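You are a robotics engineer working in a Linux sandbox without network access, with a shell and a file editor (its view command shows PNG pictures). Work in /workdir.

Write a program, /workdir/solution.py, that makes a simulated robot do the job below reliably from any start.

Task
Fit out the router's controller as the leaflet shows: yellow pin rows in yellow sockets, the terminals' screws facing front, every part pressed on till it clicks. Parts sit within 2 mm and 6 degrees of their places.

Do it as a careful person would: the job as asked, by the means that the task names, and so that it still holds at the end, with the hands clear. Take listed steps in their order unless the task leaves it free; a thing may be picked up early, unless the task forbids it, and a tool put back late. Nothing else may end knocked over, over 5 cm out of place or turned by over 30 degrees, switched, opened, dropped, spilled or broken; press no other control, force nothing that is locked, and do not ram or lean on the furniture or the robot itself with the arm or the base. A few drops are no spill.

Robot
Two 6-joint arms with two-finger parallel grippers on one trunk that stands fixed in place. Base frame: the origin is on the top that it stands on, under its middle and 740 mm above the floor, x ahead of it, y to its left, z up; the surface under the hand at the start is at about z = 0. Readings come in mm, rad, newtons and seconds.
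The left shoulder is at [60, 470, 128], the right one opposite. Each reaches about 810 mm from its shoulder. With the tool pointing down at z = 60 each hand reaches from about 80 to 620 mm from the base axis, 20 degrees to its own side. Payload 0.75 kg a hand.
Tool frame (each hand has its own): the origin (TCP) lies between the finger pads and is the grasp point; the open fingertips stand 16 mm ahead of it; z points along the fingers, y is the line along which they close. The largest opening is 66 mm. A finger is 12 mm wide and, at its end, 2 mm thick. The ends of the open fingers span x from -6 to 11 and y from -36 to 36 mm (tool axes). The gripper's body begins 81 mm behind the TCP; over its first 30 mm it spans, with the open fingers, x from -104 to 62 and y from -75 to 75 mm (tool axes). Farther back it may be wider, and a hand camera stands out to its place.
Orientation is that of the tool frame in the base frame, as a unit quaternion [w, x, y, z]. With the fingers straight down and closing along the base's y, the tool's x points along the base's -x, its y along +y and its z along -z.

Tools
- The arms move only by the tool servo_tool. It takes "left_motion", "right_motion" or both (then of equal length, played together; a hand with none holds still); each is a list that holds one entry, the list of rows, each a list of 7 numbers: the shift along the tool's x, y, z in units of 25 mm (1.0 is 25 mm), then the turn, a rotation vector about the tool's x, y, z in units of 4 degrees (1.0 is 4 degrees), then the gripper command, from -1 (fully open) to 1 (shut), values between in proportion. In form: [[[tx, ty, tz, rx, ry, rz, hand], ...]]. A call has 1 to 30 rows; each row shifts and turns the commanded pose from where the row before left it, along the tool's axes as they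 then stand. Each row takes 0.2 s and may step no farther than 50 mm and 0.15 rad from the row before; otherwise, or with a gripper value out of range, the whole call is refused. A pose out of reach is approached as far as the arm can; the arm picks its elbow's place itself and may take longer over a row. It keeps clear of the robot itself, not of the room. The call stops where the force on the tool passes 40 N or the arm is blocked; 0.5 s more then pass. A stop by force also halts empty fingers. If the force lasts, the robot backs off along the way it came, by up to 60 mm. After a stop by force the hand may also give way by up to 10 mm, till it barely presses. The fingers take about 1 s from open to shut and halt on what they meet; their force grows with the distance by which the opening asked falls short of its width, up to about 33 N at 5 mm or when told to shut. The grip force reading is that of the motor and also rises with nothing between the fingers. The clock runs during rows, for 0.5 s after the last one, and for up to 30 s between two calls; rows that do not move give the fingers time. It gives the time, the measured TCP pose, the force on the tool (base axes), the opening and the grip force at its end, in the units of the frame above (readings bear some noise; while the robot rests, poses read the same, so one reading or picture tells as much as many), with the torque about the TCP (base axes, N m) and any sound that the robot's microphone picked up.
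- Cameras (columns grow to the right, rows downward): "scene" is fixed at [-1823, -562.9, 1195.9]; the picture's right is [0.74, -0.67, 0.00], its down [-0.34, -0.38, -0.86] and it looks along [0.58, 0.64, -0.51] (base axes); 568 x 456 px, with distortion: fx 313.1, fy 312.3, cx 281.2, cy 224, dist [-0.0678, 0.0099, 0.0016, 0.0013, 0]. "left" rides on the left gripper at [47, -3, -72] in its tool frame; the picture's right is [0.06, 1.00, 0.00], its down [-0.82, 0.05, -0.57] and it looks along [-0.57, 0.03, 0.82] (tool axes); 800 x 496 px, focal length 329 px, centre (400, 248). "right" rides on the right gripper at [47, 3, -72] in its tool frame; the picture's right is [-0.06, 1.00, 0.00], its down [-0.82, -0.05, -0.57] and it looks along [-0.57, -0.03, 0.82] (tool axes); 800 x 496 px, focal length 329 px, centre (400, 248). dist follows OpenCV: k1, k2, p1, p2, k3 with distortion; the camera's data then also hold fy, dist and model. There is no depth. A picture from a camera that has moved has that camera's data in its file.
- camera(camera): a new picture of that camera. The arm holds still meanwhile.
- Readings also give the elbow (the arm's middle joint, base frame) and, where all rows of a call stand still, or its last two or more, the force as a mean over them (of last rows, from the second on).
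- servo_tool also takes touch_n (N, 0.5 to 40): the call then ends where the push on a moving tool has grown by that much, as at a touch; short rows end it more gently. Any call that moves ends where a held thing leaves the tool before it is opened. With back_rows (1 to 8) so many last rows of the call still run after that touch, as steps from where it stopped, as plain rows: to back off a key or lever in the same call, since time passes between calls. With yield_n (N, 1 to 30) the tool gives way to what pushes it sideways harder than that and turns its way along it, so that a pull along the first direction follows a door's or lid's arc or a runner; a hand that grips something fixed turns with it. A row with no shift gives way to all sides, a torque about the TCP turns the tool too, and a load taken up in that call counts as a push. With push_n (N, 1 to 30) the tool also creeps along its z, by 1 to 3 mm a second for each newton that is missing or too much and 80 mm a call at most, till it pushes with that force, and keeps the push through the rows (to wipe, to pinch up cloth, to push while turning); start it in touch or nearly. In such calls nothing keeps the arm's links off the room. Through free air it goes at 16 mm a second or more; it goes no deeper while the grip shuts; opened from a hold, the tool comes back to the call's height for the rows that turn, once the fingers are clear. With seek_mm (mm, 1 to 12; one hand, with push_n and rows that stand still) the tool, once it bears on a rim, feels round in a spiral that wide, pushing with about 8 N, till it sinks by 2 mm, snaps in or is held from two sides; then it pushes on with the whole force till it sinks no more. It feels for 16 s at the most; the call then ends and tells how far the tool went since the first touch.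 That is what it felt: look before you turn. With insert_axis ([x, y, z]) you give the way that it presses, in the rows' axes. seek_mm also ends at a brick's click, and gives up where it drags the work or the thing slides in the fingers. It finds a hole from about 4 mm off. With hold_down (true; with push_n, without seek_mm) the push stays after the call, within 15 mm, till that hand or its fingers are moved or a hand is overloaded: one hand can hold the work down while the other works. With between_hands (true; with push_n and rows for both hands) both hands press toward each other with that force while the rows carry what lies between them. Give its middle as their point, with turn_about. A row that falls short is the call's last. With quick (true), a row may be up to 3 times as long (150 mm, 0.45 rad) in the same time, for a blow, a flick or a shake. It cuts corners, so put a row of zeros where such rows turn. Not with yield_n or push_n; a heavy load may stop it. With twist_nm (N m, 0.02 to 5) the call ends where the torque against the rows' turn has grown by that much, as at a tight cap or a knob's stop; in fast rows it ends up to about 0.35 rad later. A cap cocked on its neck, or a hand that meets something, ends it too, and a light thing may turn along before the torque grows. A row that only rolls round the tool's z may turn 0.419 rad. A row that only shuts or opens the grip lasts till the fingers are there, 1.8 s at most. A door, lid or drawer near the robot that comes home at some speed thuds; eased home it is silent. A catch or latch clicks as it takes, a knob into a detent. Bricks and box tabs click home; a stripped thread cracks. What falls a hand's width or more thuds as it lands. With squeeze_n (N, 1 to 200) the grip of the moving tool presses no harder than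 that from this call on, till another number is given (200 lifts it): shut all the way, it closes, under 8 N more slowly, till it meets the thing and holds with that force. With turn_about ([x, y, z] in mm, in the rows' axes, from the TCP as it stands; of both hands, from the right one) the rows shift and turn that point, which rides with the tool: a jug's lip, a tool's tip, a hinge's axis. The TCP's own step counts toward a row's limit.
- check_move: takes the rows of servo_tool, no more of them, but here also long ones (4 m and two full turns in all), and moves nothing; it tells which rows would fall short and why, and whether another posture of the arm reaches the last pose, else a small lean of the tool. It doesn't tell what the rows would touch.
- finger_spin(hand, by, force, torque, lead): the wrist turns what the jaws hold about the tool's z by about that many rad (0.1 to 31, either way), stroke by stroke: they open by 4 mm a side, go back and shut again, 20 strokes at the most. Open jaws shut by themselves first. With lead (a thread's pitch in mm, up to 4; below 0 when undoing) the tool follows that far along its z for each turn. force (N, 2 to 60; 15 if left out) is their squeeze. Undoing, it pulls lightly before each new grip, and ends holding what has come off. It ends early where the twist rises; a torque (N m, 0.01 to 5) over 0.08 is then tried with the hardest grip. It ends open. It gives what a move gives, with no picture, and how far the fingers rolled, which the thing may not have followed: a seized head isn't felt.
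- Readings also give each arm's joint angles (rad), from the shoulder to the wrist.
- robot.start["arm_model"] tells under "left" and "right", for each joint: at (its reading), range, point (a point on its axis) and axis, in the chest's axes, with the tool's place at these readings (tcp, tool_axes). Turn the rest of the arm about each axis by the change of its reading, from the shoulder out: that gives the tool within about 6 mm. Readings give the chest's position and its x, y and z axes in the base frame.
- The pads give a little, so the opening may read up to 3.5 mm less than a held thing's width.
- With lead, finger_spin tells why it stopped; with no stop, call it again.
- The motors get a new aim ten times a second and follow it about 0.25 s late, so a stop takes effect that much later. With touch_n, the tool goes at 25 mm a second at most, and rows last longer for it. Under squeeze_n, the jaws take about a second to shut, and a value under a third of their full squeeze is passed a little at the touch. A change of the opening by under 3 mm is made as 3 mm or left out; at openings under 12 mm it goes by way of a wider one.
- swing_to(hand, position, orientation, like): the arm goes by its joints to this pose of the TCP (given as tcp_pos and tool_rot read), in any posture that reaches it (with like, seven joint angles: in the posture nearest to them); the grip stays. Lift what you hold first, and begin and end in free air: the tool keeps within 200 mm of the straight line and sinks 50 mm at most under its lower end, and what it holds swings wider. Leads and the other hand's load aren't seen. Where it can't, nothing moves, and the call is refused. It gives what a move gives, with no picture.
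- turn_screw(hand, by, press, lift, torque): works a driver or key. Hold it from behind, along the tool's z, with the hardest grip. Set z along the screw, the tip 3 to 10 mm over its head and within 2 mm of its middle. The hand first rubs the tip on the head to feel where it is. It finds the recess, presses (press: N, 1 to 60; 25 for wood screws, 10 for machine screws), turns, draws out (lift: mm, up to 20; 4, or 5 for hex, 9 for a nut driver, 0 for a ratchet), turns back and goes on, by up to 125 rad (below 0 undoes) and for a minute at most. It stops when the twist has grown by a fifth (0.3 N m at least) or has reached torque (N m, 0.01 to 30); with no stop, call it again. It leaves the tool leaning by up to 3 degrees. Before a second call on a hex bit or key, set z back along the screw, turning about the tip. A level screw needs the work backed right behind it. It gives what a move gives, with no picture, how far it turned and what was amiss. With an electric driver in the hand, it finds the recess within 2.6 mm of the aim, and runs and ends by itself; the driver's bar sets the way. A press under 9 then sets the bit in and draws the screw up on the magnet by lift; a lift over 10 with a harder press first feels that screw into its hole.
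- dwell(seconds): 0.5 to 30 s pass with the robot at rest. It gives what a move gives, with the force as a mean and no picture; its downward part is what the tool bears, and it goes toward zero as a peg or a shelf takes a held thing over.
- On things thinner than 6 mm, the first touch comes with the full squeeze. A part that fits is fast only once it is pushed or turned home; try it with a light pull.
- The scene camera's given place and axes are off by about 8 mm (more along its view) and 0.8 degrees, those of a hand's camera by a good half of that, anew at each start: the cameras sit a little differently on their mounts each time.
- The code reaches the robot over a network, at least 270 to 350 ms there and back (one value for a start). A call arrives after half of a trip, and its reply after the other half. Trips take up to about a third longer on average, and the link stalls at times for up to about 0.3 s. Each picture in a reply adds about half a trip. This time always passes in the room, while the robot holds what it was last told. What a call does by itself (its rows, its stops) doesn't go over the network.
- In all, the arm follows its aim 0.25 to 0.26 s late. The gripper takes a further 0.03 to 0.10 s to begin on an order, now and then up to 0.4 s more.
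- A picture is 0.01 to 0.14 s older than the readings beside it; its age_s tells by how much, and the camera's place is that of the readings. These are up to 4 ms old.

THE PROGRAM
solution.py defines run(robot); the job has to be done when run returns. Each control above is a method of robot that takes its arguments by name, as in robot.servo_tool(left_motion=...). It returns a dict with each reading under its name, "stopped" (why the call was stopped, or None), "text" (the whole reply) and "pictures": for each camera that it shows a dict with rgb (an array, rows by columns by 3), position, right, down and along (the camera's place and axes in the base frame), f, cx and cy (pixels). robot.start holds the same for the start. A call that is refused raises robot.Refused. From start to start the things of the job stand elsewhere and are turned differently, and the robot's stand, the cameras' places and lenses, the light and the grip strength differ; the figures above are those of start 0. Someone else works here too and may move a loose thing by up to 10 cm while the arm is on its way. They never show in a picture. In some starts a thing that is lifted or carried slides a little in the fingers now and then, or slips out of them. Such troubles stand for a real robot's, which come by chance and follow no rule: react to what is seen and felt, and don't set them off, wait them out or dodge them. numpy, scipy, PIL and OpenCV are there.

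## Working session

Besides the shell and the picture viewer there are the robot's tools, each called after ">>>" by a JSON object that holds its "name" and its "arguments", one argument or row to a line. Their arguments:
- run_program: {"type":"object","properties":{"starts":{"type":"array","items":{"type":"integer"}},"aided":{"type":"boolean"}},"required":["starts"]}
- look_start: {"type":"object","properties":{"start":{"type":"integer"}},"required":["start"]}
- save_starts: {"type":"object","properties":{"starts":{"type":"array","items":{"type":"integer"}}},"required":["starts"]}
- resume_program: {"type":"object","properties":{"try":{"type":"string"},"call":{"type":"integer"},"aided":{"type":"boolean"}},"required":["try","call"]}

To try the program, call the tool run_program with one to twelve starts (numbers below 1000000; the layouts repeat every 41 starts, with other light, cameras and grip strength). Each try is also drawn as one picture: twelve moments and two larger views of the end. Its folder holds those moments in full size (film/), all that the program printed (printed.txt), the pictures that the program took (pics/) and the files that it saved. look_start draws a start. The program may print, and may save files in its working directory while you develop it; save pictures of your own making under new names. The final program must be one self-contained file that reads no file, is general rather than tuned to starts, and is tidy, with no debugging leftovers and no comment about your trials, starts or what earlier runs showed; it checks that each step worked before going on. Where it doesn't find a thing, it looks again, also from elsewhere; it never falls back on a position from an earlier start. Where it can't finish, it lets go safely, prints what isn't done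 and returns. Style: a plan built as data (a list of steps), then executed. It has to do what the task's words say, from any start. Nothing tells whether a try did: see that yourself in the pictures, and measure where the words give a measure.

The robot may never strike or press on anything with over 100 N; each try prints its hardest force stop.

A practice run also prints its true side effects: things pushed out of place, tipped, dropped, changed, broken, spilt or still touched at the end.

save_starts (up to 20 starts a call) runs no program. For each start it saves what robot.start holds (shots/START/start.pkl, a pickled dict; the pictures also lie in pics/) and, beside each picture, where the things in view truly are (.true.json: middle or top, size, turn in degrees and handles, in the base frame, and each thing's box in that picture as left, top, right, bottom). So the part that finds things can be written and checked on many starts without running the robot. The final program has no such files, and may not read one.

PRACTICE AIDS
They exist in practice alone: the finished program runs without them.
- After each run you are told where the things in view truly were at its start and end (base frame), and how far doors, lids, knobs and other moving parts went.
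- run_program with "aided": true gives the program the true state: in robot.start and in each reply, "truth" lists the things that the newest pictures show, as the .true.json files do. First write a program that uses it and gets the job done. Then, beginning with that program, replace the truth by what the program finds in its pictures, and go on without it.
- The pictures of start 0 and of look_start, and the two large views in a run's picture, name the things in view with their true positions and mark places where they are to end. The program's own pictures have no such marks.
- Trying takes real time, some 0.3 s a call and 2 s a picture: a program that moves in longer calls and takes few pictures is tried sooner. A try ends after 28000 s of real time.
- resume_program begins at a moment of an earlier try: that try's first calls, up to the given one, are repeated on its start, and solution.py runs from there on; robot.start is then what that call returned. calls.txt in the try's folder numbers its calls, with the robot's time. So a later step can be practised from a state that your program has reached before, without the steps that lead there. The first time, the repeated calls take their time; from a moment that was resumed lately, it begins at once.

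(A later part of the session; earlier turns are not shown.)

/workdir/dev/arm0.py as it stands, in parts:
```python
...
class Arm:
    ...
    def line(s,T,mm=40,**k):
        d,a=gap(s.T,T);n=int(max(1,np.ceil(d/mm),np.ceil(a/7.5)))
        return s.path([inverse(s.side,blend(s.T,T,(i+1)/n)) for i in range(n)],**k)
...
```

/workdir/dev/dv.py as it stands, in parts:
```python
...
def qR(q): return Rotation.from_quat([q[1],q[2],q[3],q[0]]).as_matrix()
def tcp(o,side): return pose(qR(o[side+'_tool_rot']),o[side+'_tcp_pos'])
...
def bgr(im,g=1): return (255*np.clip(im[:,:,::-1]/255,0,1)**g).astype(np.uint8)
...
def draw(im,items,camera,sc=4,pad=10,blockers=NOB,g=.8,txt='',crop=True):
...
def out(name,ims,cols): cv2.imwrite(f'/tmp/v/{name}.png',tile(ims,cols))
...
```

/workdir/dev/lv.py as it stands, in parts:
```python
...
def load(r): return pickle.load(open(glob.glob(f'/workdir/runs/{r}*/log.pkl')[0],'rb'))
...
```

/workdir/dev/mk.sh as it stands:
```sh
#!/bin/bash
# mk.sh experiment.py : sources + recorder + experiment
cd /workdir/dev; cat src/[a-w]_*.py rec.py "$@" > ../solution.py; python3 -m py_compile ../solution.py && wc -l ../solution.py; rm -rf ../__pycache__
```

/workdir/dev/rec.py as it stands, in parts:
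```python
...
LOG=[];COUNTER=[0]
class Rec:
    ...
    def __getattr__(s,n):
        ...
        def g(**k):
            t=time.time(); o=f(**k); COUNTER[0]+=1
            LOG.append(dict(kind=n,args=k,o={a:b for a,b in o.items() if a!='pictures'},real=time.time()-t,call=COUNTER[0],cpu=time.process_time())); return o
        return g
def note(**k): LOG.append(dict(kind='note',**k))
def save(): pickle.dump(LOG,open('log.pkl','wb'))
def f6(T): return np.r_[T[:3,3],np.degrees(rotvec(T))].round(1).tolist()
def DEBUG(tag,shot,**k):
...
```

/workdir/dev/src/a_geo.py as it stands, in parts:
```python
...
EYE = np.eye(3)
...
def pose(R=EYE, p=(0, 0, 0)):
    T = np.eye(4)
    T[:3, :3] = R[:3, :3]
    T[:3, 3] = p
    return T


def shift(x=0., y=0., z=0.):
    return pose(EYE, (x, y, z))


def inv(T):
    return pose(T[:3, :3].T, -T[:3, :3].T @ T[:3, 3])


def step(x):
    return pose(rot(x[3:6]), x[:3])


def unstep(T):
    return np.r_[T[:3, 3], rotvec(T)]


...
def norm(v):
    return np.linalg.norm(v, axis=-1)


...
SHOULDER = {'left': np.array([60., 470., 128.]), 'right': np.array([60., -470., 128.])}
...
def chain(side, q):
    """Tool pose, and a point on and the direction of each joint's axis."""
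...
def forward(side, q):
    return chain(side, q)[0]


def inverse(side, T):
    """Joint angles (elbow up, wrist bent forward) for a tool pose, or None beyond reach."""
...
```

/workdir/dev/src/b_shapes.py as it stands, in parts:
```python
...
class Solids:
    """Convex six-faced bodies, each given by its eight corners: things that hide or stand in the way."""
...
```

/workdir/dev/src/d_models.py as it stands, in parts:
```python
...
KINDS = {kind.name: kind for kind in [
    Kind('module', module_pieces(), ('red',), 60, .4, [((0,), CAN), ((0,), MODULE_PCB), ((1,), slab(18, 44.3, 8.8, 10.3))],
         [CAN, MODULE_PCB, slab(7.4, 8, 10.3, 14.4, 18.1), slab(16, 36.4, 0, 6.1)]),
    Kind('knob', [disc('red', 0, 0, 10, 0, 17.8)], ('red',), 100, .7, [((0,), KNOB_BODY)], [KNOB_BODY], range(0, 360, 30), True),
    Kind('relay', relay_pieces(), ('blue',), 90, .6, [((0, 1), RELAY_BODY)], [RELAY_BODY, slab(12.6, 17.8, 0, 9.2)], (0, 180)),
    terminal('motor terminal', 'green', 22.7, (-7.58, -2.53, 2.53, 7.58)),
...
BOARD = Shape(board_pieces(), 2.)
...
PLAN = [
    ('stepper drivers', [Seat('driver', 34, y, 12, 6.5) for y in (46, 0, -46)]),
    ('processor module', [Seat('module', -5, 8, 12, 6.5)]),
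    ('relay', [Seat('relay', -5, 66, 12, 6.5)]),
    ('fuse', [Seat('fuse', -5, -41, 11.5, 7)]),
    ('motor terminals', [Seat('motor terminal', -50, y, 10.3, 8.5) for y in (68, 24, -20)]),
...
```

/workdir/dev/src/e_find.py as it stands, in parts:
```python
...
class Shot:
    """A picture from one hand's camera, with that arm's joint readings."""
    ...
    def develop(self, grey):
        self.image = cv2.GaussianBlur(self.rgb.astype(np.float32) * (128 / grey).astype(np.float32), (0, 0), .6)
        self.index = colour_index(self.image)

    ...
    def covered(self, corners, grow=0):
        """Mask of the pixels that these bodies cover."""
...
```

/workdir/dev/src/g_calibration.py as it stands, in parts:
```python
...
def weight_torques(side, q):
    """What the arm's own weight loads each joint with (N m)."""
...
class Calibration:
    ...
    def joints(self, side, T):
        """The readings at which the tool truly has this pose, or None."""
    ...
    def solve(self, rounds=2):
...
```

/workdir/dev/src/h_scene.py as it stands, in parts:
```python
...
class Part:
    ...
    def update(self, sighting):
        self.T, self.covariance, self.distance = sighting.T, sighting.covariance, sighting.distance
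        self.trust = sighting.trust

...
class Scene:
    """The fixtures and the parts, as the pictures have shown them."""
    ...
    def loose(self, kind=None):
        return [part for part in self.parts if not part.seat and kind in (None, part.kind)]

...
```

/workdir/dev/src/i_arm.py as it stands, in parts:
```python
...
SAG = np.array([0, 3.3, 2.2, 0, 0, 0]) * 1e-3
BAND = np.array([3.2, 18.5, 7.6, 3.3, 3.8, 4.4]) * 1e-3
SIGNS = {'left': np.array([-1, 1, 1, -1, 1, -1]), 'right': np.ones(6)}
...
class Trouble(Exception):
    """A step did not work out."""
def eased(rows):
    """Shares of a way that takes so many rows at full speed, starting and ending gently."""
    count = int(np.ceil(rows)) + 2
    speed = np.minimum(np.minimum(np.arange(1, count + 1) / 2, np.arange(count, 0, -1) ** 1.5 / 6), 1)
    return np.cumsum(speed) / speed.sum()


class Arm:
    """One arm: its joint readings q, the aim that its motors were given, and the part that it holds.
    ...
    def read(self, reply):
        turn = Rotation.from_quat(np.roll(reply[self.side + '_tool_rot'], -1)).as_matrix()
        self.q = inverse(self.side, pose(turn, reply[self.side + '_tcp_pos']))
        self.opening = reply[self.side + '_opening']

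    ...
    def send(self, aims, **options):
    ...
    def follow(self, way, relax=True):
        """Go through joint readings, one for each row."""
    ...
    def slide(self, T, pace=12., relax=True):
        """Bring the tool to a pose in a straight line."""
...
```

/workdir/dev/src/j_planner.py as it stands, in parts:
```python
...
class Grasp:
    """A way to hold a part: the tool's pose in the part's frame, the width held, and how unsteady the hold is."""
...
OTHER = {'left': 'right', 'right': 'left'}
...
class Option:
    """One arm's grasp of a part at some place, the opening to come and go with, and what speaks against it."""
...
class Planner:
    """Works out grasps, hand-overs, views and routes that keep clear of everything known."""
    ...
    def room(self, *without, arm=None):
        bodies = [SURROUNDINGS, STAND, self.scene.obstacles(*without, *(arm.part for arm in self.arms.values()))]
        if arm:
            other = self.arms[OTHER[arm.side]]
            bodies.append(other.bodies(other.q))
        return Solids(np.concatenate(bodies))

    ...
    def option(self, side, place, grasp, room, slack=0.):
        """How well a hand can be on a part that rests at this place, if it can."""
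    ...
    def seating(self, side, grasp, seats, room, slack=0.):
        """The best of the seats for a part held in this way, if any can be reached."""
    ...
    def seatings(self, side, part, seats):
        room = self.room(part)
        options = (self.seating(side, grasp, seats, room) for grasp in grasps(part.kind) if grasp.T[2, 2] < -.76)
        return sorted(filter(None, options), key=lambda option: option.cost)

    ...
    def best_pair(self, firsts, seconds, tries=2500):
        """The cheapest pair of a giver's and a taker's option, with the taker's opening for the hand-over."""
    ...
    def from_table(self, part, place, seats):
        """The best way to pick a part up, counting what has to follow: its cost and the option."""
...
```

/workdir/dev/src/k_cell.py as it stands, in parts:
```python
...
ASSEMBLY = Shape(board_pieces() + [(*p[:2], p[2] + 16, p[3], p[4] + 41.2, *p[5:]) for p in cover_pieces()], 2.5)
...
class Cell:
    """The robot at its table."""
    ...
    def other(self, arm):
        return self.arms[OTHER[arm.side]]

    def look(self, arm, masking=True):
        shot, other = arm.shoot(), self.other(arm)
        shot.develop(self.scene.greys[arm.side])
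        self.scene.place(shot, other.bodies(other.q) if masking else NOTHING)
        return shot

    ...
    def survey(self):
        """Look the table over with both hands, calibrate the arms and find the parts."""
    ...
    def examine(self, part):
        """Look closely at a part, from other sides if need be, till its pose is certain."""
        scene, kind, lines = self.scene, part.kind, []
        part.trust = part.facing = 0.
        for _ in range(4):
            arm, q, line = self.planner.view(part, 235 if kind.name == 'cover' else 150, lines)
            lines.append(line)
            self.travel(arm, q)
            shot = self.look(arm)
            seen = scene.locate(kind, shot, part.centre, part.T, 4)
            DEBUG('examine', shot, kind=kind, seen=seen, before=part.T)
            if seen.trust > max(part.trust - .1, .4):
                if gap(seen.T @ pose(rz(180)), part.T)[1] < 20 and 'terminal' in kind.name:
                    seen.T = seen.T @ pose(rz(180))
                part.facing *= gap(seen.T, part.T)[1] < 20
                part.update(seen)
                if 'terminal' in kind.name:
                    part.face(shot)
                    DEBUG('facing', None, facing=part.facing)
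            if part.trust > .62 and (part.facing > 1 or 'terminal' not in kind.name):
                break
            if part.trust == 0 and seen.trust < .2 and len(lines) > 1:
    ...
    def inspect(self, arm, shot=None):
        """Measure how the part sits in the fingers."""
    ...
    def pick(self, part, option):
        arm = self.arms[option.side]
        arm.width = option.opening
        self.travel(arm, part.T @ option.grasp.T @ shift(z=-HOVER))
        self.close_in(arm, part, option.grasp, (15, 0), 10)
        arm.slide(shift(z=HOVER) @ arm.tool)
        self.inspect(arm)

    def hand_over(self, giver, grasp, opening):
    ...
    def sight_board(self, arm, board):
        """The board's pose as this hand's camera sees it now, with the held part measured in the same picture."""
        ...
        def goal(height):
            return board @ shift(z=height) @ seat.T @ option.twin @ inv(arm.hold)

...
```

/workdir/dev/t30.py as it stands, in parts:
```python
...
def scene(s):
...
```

```bash
cd /workdir/runs; grep -v "inspect\|board edges" 012_start0/printed.txt | sed 's/| left_tcp_pos.*left_mean/ mean/; s/| stopped in row.*//; s/stopped in row 10 (left hand)//; s/; the commanded pose is now the measured one//' | cut -c1-260 | head -52; cd ../dev; cat > ov.py <<'E'
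# ov.py run sel... : overlays of debug entries. sel = call number or tag[:name]
from dv import *
def entries(run):
    L=load(run);d=glob.glob(f'/workdir/runs/{run}*')[0];S=[e for e in L if e['kind']=='debug' and e['tag']=='surveyed']
    return L,d,(S[0] if S else None)
def shot_of(d,e,S):
    f=glob.glob(f"{d}/pics/{e['call']:03d}_{e['side']}.png")[0];s=Shot(e['side'],e['q'],e['opening'],cv2.imread(f)[::-1,::-1,::-1]);s.develop(S['greys'][e['side']]);s.tool=e['tool'];s.camera=e['camera'];s.bodies=e['bodies']
    if s.bodies is not None: s.hidden=s.covered(s.bodies,1).astype(np.uint8)
    return s
if __name__=='__main__':
    L,d,S=entries(sys.argv[1]);mode=sys.argv[2];ims=[];D=[e for e in L if e['kind']=='debug' and 'camera' in e]
    for sel in sys.argv[3:]:
        t,*n=sel.split(':');E=[e for e in D if (str(e['call'])==t or e['tag']==t) and (not n or n[0] in e.get('name','board'))]
        for call in sorted({e['call'] for e in E}):
            es=[e for e in E if e['call']==call];s=shot_of(d,es[0],S);items=[(KINDS[e['name']].shape if 'name' in e else ASSEMBLY if e.get('covered') else BOARD,e['T']) for e in es if 'T' in e];txt=f"{call} {es[0]['tag']} {es[0].get('trust',0):.2f}"
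            if mode=='c': ims.append(cv2.resize(draw(s.image,items,s.camera,None,pad=25,blockers=Solids(s.bodies),txt=txt),(260,260),interpolation=cv2.INTER_AREA))
            elif not items: ims.append(cv2.resize(bgr(s.image,.8),None,fx=float(mode),fy=float(mode)))
            else: ims.append(draw(s.image,items,s.camera,float(mode),blockers=Solids(s.bodies),crop=False,txt=txt))
    out('o',ims,min(len(ims),6 if mode=='c' else max(1,int(2/float(mode)))))
E
python3 ov.py 012_start3 1 45 47 125 129
```

```text
26 surveyed board [ 2.2202e+02 -4.9050e+01  2.0000e-02] mot[241,232,16]0.94 fus[329,-60,5]0.95 dri[345,294,12]0.84 mod[85,329,9]0.75 rel[75,201,8]0.73 mot[178,278,16]0.92 mot[275,129,22]0.67 pow[154,82,8]0.90 dri[213,149,20]0.67 dri[300,193,22]0.58 cov[247,-28
28 examine motor terminal trust 0.92 share 1.00 moved [2.9, -1.0, 0.3, 2.6, -1.7, 0.0]
28 facing facing 1.92
plan 3.8076210091112856
30 close_in motor terminal trust 0.94 share 1.00 moved [1.0, -0.8, -2.1, 0.1, 3.9, 0.1]
32 close_in motor terminal trust 0.87 share 1.00 moved [-0.3, 0.5, 1.0, 0.2, 1.0, -0.2]
33 miss miss [-0.14, -0.24, -1.93]
34 miss miss [-0.14, -0.24, -1.93]
35 miss miss [-0.16, -0.33, -2.06]
37 gripped opening 22.0 width 22.7
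pass 0.3623863305003766
43 close_in motor terminal trust 0.85 share 1.00 moved [1.1, -0.3, 0.1, -1.1, 2.0, 2.0]
45 close_in motor terminal trust 0.81 share 1.00 moved [0.4, -0.1, -0.7, -0.0, 0.5, -0.3]
47 close_in motor terminal trust 0.80 share 1.00 moved [0.3, -0.0, -0.3, 1.0, 0.4, -0.2]
48 miss miss [0.58, 1.49, 0.04]
49 gripped opening 11.2 width 12.0
58 hover miss [1.11, -0.33, 14.04, -0.06, -0.41, -0.29]
60 hover miss [0.08, -0.16, 14.0, 0.01, -0.26, -0.1]
    touch [0.6, -0.7, 8.6, -0.8, 0.6, -0.1]
stopped: stopped in row 9 (right hand): it sank and bears again, or is held from two sides | time: 157.8 | right_tcp_pos: [172.4, 6.3, 42.2] | right_tool_rot: [-0.056, -0.674, 0.736, -0.006] | right_force: [-0.2, -0.5, -0.5] | right_mean force: [0.61, 2.86, 12
    pushed [-0.2, -0.2, 1.2, 0.6, 0.4, 0.1]
67 after motor terminal trust 0.89 share 1.00 moved [-0.2, -1.0, 2.7, -1.7, 0.9, 0.0]
71 examine motor terminal trust 0.92 share 1.00 moved [0.9, -1.3, 0.4, 1.9, 4.3, 0.9]
71 facing facing 2.07
plan 3.814290508927004
73 close_in motor terminal trust 0.94 share 1.00 moved [-0.6, -0.9, -0.9, -0.5, -0.1, -0.5]
75 close_in motor terminal trust 0.91 share 1.00 moved [0.2, 0.1, -0.2, 0.0, 0.6, 0.4]
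76 miss miss [-0.99, -0.19, -2.25]
77 miss miss [-1.03, -0.25, -2.26]
78 miss miss [-1.03, -0.12, -2.36]
80 gripped opening 22.0 width 22.7
pass 0.2772107070720462
86 close_in motor terminal trust 0.85 share 1.00 moved [0.1, -1.0, -0.5, -0.5, 1.7, 0.9]
88 close_in motor terminal trust 0.87 share 1.00 moved [0.0, 0.5, 0.0, -0.9, 0.2, -0.2]
90 close_in motor terminal trust 0.83 share 1.00 moved [-0.0, -0.3, -0.2, -0.4, 0.2, -0.1]
91 miss miss [1.1, -0.31, 1.56]
92 miss miss [-0.5, 0.08, -0.78]
93 gripped opening 11.2 width 12.0
101 hover miss [1.35, -0.18, 13.31, -0.05, 0.24, -0.44]
103 hover miss [0.5, -1.62, 12.02, -1.26, 0.47, -0.27]
105 hover miss [0.08, -4.0, 13.22, -3.32, 0.79, -0.51]
107 hover miss [-0.76, 0.14, 10.72, 1.38, 0.15, 0.71]
    touch [0.2, 1.5, 9.7, 1.8, -0.3, 0.3]
stopped: stopped in row 10 (right hand): it sank and bears again, or is held from two sides | time: 247.7 | right_tcp_pos: [172.6, -37.6, 38.5] | right_tool_rot: [-0.015, -0.675, 0.738, 0.009] | right_force: [-0.6, -2.4, -0.4] | right_mean force: [0.5, -0.7, 1
    pushed [0.2, -0.4, 1.3, 1.1, -1.2, 0.5]
114 after motor terminal trust 0.84 share 1.00 moved [0.0, -0.5, 1.6, -0.3, -0.2, 0.5]
118 examine motor terminal trust 0.86 share 1.00 moved [2.6, -0.1, 0.2, -66.3, -56.6, 1.6]
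118 facing facing 2.47
plan 0.42303251105664197
120 close_in motor terminal trust 0.89 share 1.00 moved [0.6, -0.5, -1.7, 1.5, 0.8, 0.4]
122 close_in motor terminal trust 0.81 share 1.00 moved [-0.5, -0.1, 0.4, -0.7, -0.5, -0.1]
123 miss miss [-0.11, 1.98, 1.8]Traceback (most recent call last):
  File "/workdir/dev/ov.py", line 15, in <module>
    es=[e for e in E if e['call']==call];s=shot_of(d,es[0],S);items=[(KINDS[e['name']].shape if 'name' in e else ASSEMBLY if e.get('covered') else BOARD,e['T']) for e in es if 'T' in e];txt=f"{call} {es[0]['tag']} {es[0].get('trust',0):.2f}"
                                           ~~~~~~~^^^^^^^^^^^
  File "/workdir/dev/ov.py", line 7, in shot_of
    f=glob.glob(f"{d}/pics/{e['call']:03d}_{e['side']}.png")[0];s=Shot(e['side'],e['q'],e['opening'],cv2.imread(f)[::-1,::-1,::-1]);s.develop(S['greys'][e['side']]);s.tool=e['tool'];s.camera=e['camera'];s.bodies=e['bodies']
      ~~~~~~~~~~~~~~~~~~~~~~~~~~~~~~~~~~~~~~~~~~~~~~~~~~~~~~^^^
IndexError: list index out of range
```

View /tmp/v/o.png

```text
The path /tmp/v/o.png does not exist. Please provide a valid path.
```

```bash
cd /workdir/runs; ls 012_start3/pics | grep png | tr '\n' ' ' | cut -c1-600; echo; sed -n '26,34p' 012_start3/calls.txt; grep -c camera 012_start3/calls.txt; grep -o "heard: [a-z ]*" 012_start*/printed.txt
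```

```text
000_left.png 000_right.png 000_scene.png 007_left.png 010_left.png 012_left.png 015_left.png 017_left.png 021_right.png 024_right.png 026_right.png 029_right.png 031_right.png 036_left.png 039_left.png 041_left.png 050_left.png 055_left.png 058_left.png 060_left.png 063_left.png 066_left.png 071_left.png 074_left.png 076_left.png 082_left.png 086_left.png 088_left.png 090_left.png 093_left.png 096_left.png 100_left.png 102_left.png 104_left.png 110_left.png 114_left.png 116_left.png 118_left.png 120_left.png 122_left.png 125_left.png 128_left.png 131_left.png 134_left.png 136_left.png 143_left

26 55.0 s servo_tool
27 79.4 s servo_tool
28 79.7 s camera
29 87.4 s servo_tool
30 87.7 s camera
31 90.0 s servo_tool
32 90.3 s camera
33 92.6 s servo_tool
34 94.5 s servo_tool
49
012_start0/printed.txt:heard: snap 
012_start0/printed.txt:heard: snap 
012_start3/printed.txt:heard: snap 
012_start3/printed.txt:heard: snap 
012_start3/printed.txt:heard: snap 
```

```bash
cd /workdir/dev; python3 - <<'E'
s=open('ov.py').read()
s=s.replace("""    return L,d,(S[0] if S else None)""","""    F=sorted((f for f in glob.glob(d+'/pics/*.png') if '/000_' not in f),key=lambda f:int(f.split('/')[-1].split('_')[0]));C=[e['call'] for e in L if e['kind']=='camera']
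    return L,dict(zip(C,F[-len(C):])),(S[0] if S else None)""")
s=s.replace("""f=glob.glob(f"{d}/pics/{e['call']:03d}_{e['side']}.png")[0];""","f=d[e['call']];")
open('ov.py','w').write(s)
E
python3 ov.py 012_start3 1 45 47 125 129
```

```text
(no output)
```

View /tmp/v/o.png

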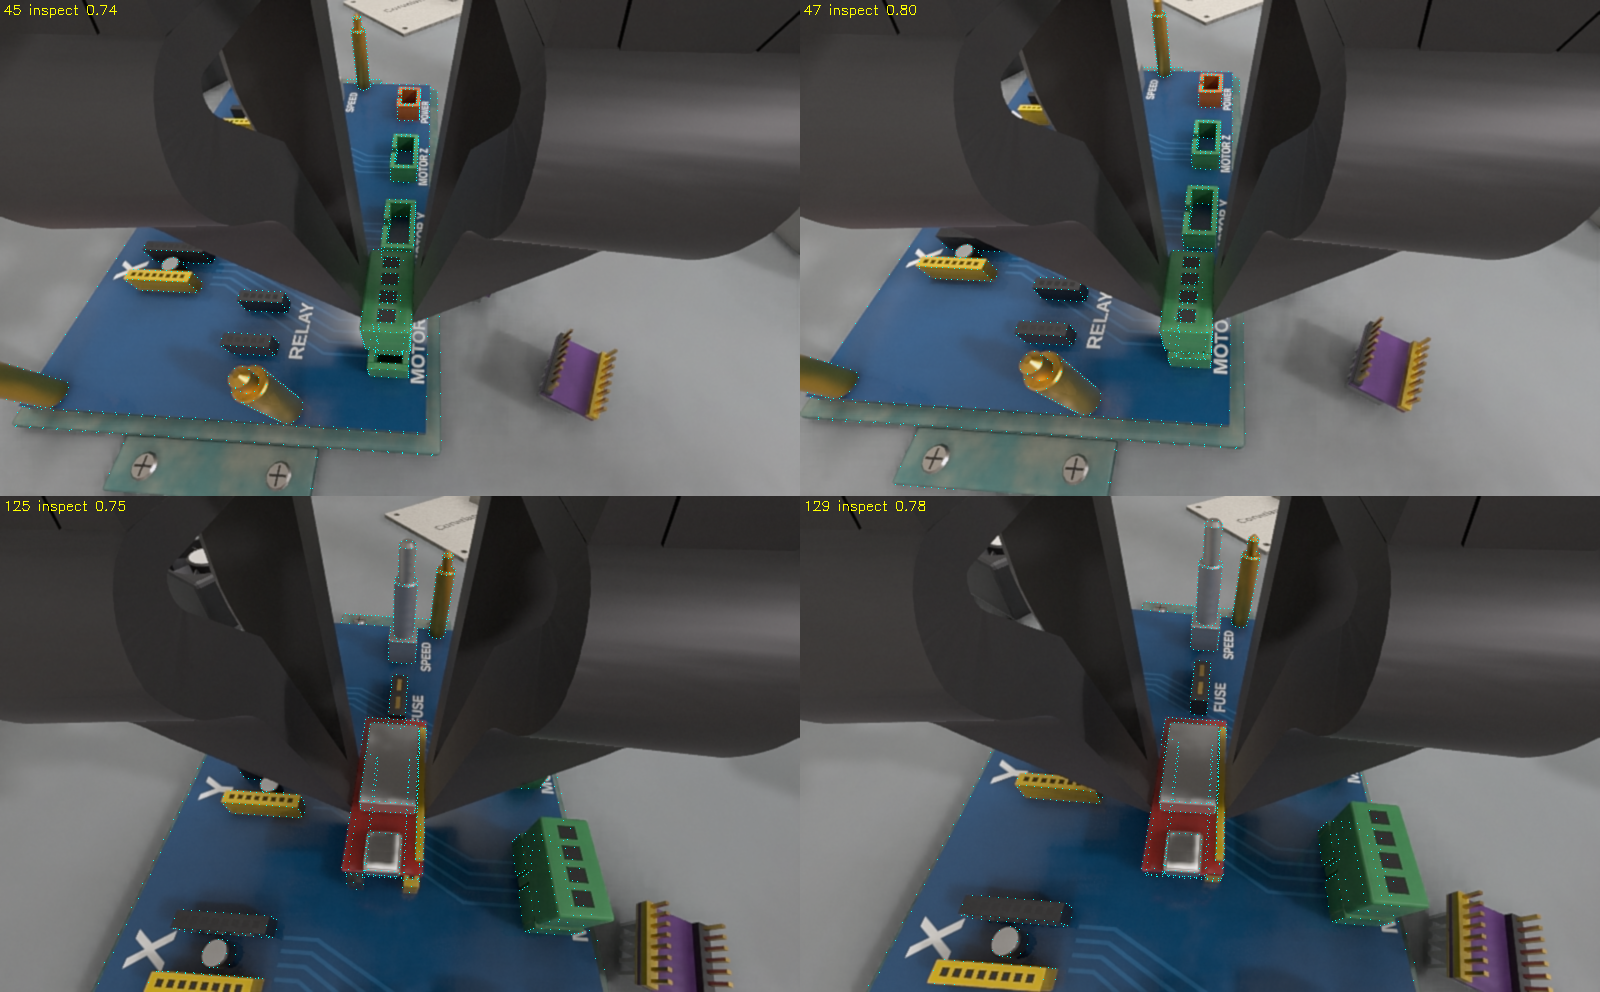

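```bash
cd /workdir/dev; python3 -c "import matplotlib" ; cat > t31.py <<'E'
from dv import *
def jr(o,side): return np.delete(np.array(o[side+'_joint angles']),2)*SIGNS[side]
def calls(run,side):
    L=load(run);T=None;D=[]
    for e in L:
        if e['kind']=='swing_to' and e['args']['hand']==side: a=e['args'];T=pose(qR(a['orientation']),a['position']);qp=jr(e['o'],side)
        if e['kind']=='servo_tool' and side+'_motion' in e['args'] and T is not None:
            if e['o']['stopped'] or any('reach' in k for k in e['o']) or len(e['args'])>1: T=None;continue
            Q=[inverse(side,T)]
            for x in np.array(e['args'][side+'_motion'][0]): T=T@step(np.r_[x[:3]*25,np.radians(4*x[3:6])]);Q.append(inverse(side,T))
            q=jr(e['o'],side);D.append(dict(Q=np.array(Q),q0=qp,q=q,tcp=tcp(e['o'],side),call=e.get('call')));qp=q
    return D
if __name__=='__main__':
  im=np.full((900,1560,3),255,np.uint8)
  for r,(run,side) in enumerate([('011_start1','left'),('011_start3','right'),('012_start3','left')]):
    D=calls(run,side);E=np.array([forward(side,d['q'])[:3,3]-d['tcp'][:3,3] for d in D]);print(run,len(D),E.mean(0),E.std(0),np.std([inverse(side,d['tcp'])-d['q'] for d in D],0)*1e3)
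    for j in range(6):
        cx,cy=130+260*j,150+300*r;cv2.line(im,(cx-120,cy),(cx+120,cy),(0,0,0));cv2.line(im,(cx,cy-140),(cx,cy+140),(0,0,0))
        for k in (-20,-10,10,20): cv2.line(im,(cx-120,cy-k*5),(cx+120,cy-k*5),(220,220,220))
        for d in D:
            if len(d['Q'])<4: continue
            sag=(SAG*weight_torques(side,d['q']))[j];x=(d['q']-d['q0'])[j]*1e3;y=(d['Q'][-2,j]+sag-d['q'][j])*1e3
            cv2.circle(im,(int(cx+np.clip(np.sign(x)*np.sqrt(abs(x))*13,-120,120)),int(cy-y*5)),2,(255,0,0) if len(d['Q'])<8 else (0,0,255),-1)
  cv2.imwrite('/tmp/v/o.png',im)
E
python3 t31.py
```

```text
011_start1 63 [ 0.15 -0.25 -0.27] [0.26 0.22 0.36] [0.57 0.77 1.32 0.88 1.28 0.95]
011_start3 63 [ 0.15  0.31 -0.26] [0.28 0.22 0.4 ] [0.64 0.82 1.22 0.89 1.39 0.94]
012_start3 59 [ 0.22 -0.24 -0.2 ] [0.26 0.23 0.31] [0.84 0.71 0.98 1.23 1.07 1.22]Traceback (most recent call last):
  File "<string>", line 1, in <module>
    import matplotlib
ModuleNotFoundError: No module named 'matplotlib'
```

View /tmp/v/o.png

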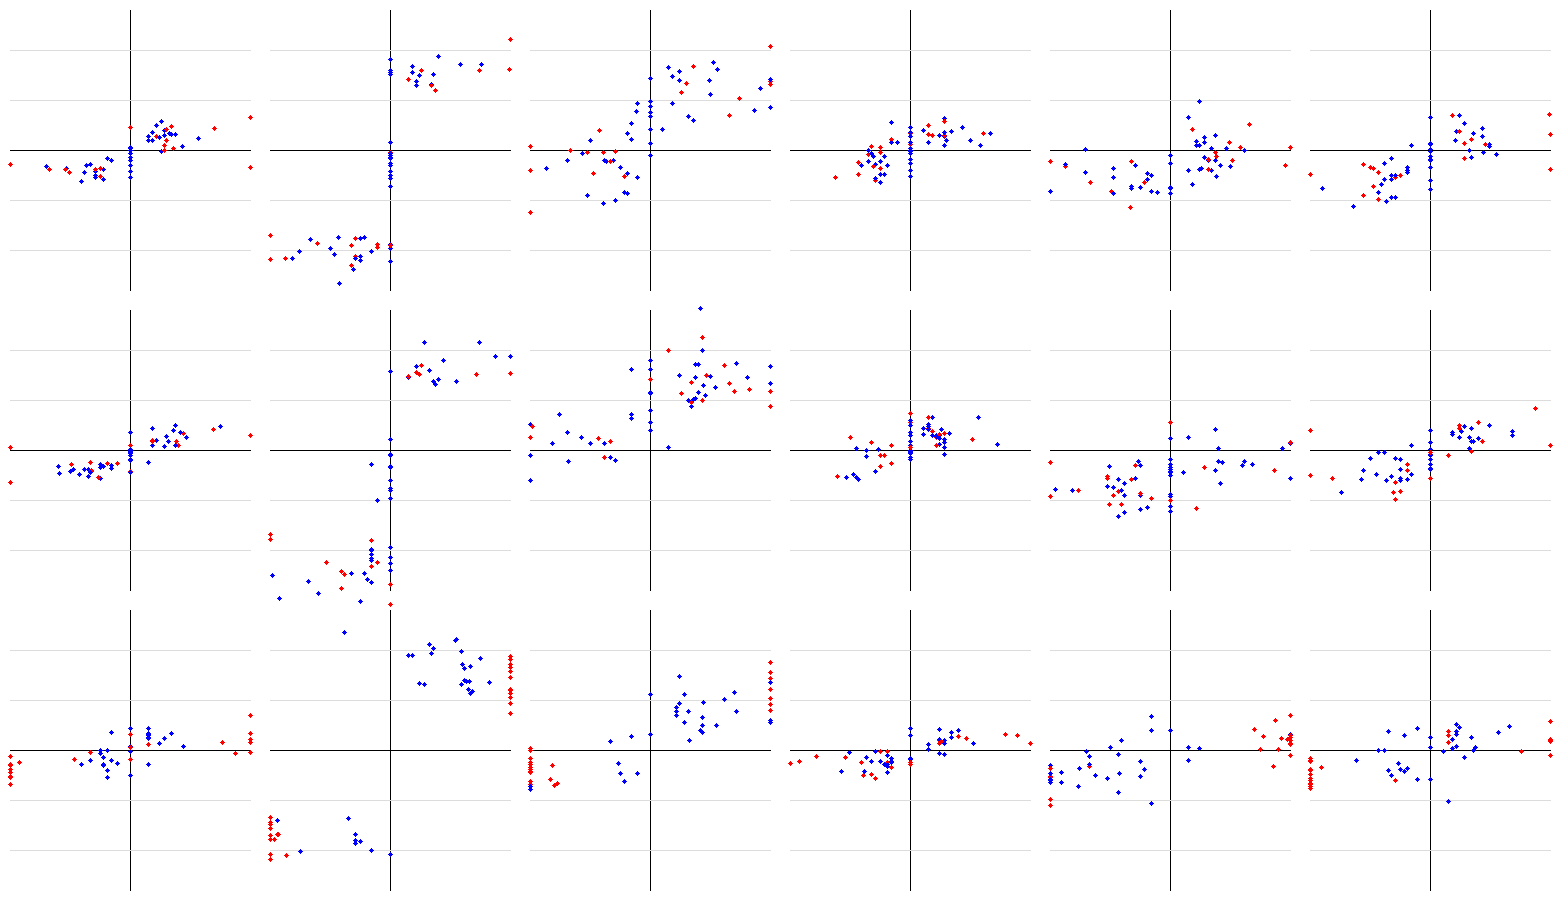

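```bash
cd /workdir/dev; python3 - <<'E'
s=open('rec.py').read()
s=s.replace("            t=time.time(); o=f(**k); COUNTER[0]+=1\n","            if CELL: SNAPS[COUNTER[0]]=snapshot(CELL[0])\n            t=time.time(); o=f(**k); COUNTER[0]+=1\n")
s=s.replace("def save(): pickle.dump(LOG,open('log.pkl','wb'))","""def save(): pickle.dump(LOG,open('log.pkl','wb'));pickle.dump(SNAPS,open('snaps.pkl','wb'))
CELL=[];SNAPS={}
SEATS=[seat for _,seats in PLAN for seat in seats]
def snapshot(c):
    sc=c.scene
    return pickle.dumps(dict(terms=sc.calibration.terms,marks=sc.calibration.marks,scene={k:v for k,v in vars(sc).items() if k not in('calibration','parts')},
        parts=[{**vars(p),'kind':p.kind.name,'seat':SEATS.index(p.seat) if p.seat else None} for p in sc.parts],
        arms={s:{**{k:v for k,v in vars(a).items() if k not in('robot','calibration')},'part':sc.parts.index(a.part) if a.part in sc.parts else None} for s,a in c.arms.items()}))
def restore(robot,blob):
    d=pickle.loads(blob);c=Cell.__new__(Cell);sc=c.scene=Scene();sc.calibration.terms=d['terms'];sc.calibration.marks=d['marks'];vars(sc).update(d['scene']);c.arms={}
    for v in d['parts']:
        p=Part.__new__(Part);vars(p).update(v);p.kind=KINDS[v['kind']];p.seat=None if v['seat'] is None else SEATS[v['seat']];sc.parts.append(p)
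    for s,v in d['arms'].items():
        a=c.arms[s]=Arm.__new__(Arm);vars(a).update(v);a.robot=robot;a.calibration=sc.calibration;a.part=None if v['part'] is None else sc.parts[v['part']]
    c.planner=Planner(sc,c.arms);return c""")
open('rec.py','w').write(s)
s=open('src/i_arm.py').read()
s=s.replace("""        turn = Rotation.from_quat(np.roll(reply[self.side + '_tool_rot'], -1)).as_matrix()
        self.q = inverse(self.side, pose(turn, reply[self.side + '_tcp_pos']))
""","""        \"\"\"The joint readings are rounded more coarsely than the tool's place, which therefore refines them.\"\"\"
        q = np.delete(reply[self.side + '_joint angles'], 2) * SIGNS[self.side]
        tool, points, axes = chain(self.side, q)
        J = np.cross(axes, tool[:3, 3] - points)
        self.q = q + J @ np.linalg.solve(J.T @ J + 1e4 * EYE, reply[self.side + '_tcp_pos'] - tool[:3, 3])
""")
open('src/i_arm.py','w').write(s)
s=open('src/k_cell.py').read()
s=s.replace("""        shot = self.look(arm)
        if arm.part:
            self.inspect(arm, shot)
""","""        shot = self.look(arm)
        if arm.part:
            hold = arm.hold
            self.inspect(arm, shot)
            arm.hold, arm.part.T = hold, shot.tool @ hold
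""")
a=s.index("        for _ in range(4):\n            arm.slide(goal(seat.entry + 5))");b=s.index("        PUSH(")
s=s[:a]+s[b:]
open('src/k_cell.py','w').write(s)
E
cat > e5.py <<'E'
def brief(o,side): return ' | '.join(f'{k}: {v}' for k,v in o.items() if k not in('text','pictures','truth') and not any(w in k for w in('joint','elbow','chest','rot','stopped in',OTHER[side]+'_')))
def PUSH(cell,arm,option,goal,board):
    seat=option.seat;rng=np.random.default_rng(0);cal=cell.scene.calibration;side=arm.side;global DEBUG;D=DEBUG
    import io,contextlib
    def where():
        nonlocal board
        with contextlib.redirect_stdout(io.StringIO()): board=cell.sight_board(arm,board)
        return unstep(inv(board@seat.T)@arm.part.T@inv(option.twin))
    fm=lambda x:str(np.r_[x[:3],np.degrees(x[3:])].round(1).tolist())
    for i in range(22):
        off=shift(*(rng.uniform(-1.3,1.3,2)*(i>1)),seat.entry)
        qc=cal.joints(side,board@off@seat.T@option.twin@inv(arm.hold));reach=norm(arm.tool[:2,3]-SHOULDER[side][:2]);up=np.r_[0,-1/reach,0,0,0,0]
        for k in range(2):
            want=qc+up*6;arm.follow([arm.q+t*(want-arm.q) for t in eased(.5 if i else 2)])
        a=where();q0=arm.q.copy();down=qc[1]-q0[1]+5/reach
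        base=arm.aim.copy();aims=[base+[0,BAND[1]+down*t,0,0,0,0] for t in np.linspace(.15,1,7)]
        o=arm.send(aims+aims[-1:]*2);b=where()
        print('try',i,COUNTER[0],'off',off[:2,3].round(1),'hover',fm(a),'down',fm(b),'dq',((arm.q-q0)*1e3).round().tolist(),o[side+'_force'],o.get('heard'))
        arm.send([base-[0,BAND[1]+2/reach,0,0,0,0]]*3)
    raise Trouble('done')
WHICH={384:'module',345:'driver',323:'relay',273:'fuse',352:'motor terminal',332:'cover'}
def run(robot):
    robot=Rec(robot);cell=Cell(robot);sc=cell.scene;pl=cell.planner;CELL.append(cell);name=WHICH[round(robot.start['left_tcp_pos'][0])]
    try:
        cell.survey()
        seats=[s for s in SEATS if s.kind.name==name]
        for part in sorted(sc.loose(seats[0].kind),key=lambda p:-p.trust)[:len(seats)]:
                try:
                    cell.examine(part);cost,o=pl.from_table(part,part.T,seats);print('plan',cost)
                    if cost>20: continue
                    cell.pick(part,o);arm=cell.arms[o.side];g=Grasp(inv(arm.hold),o.grasp.width)
                    st=pl.seating(arm.side,g,seats,pl.room(),1.5)
                    if not st:
                        c,_,st,op=pl.best_pair([Option(0,arm.side,g,0)],pl.seatings(OTHER[arm.side],part,seats));print('pass',c)
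                        cell.hand_over(arm,st.grasp,op);arm=cell.other(arm)
                    print('tool in seat',f6(st.twin@inv(arm.hold)),arm.side)
                    cell.seat(arm,st);seats.remove(st.seat)
                except Trouble as e:
                    print('TROUBLE',e,[[(k,v) for k,v in x['o'].items() if 'reach' in k or k=='stopped'] for x in LOG if x['kind']=='servo_tool' and (x['o']['stopped'] or any('reach' in k for k in x['o']))][-1:])
                    if any(a.part or a.width==0 for a in cell.arms.values()): return
    finally: save();print('\n'*3+' '*1500)
E
./mk.sh e5.py
```

```text
1731 ../solution.py
```

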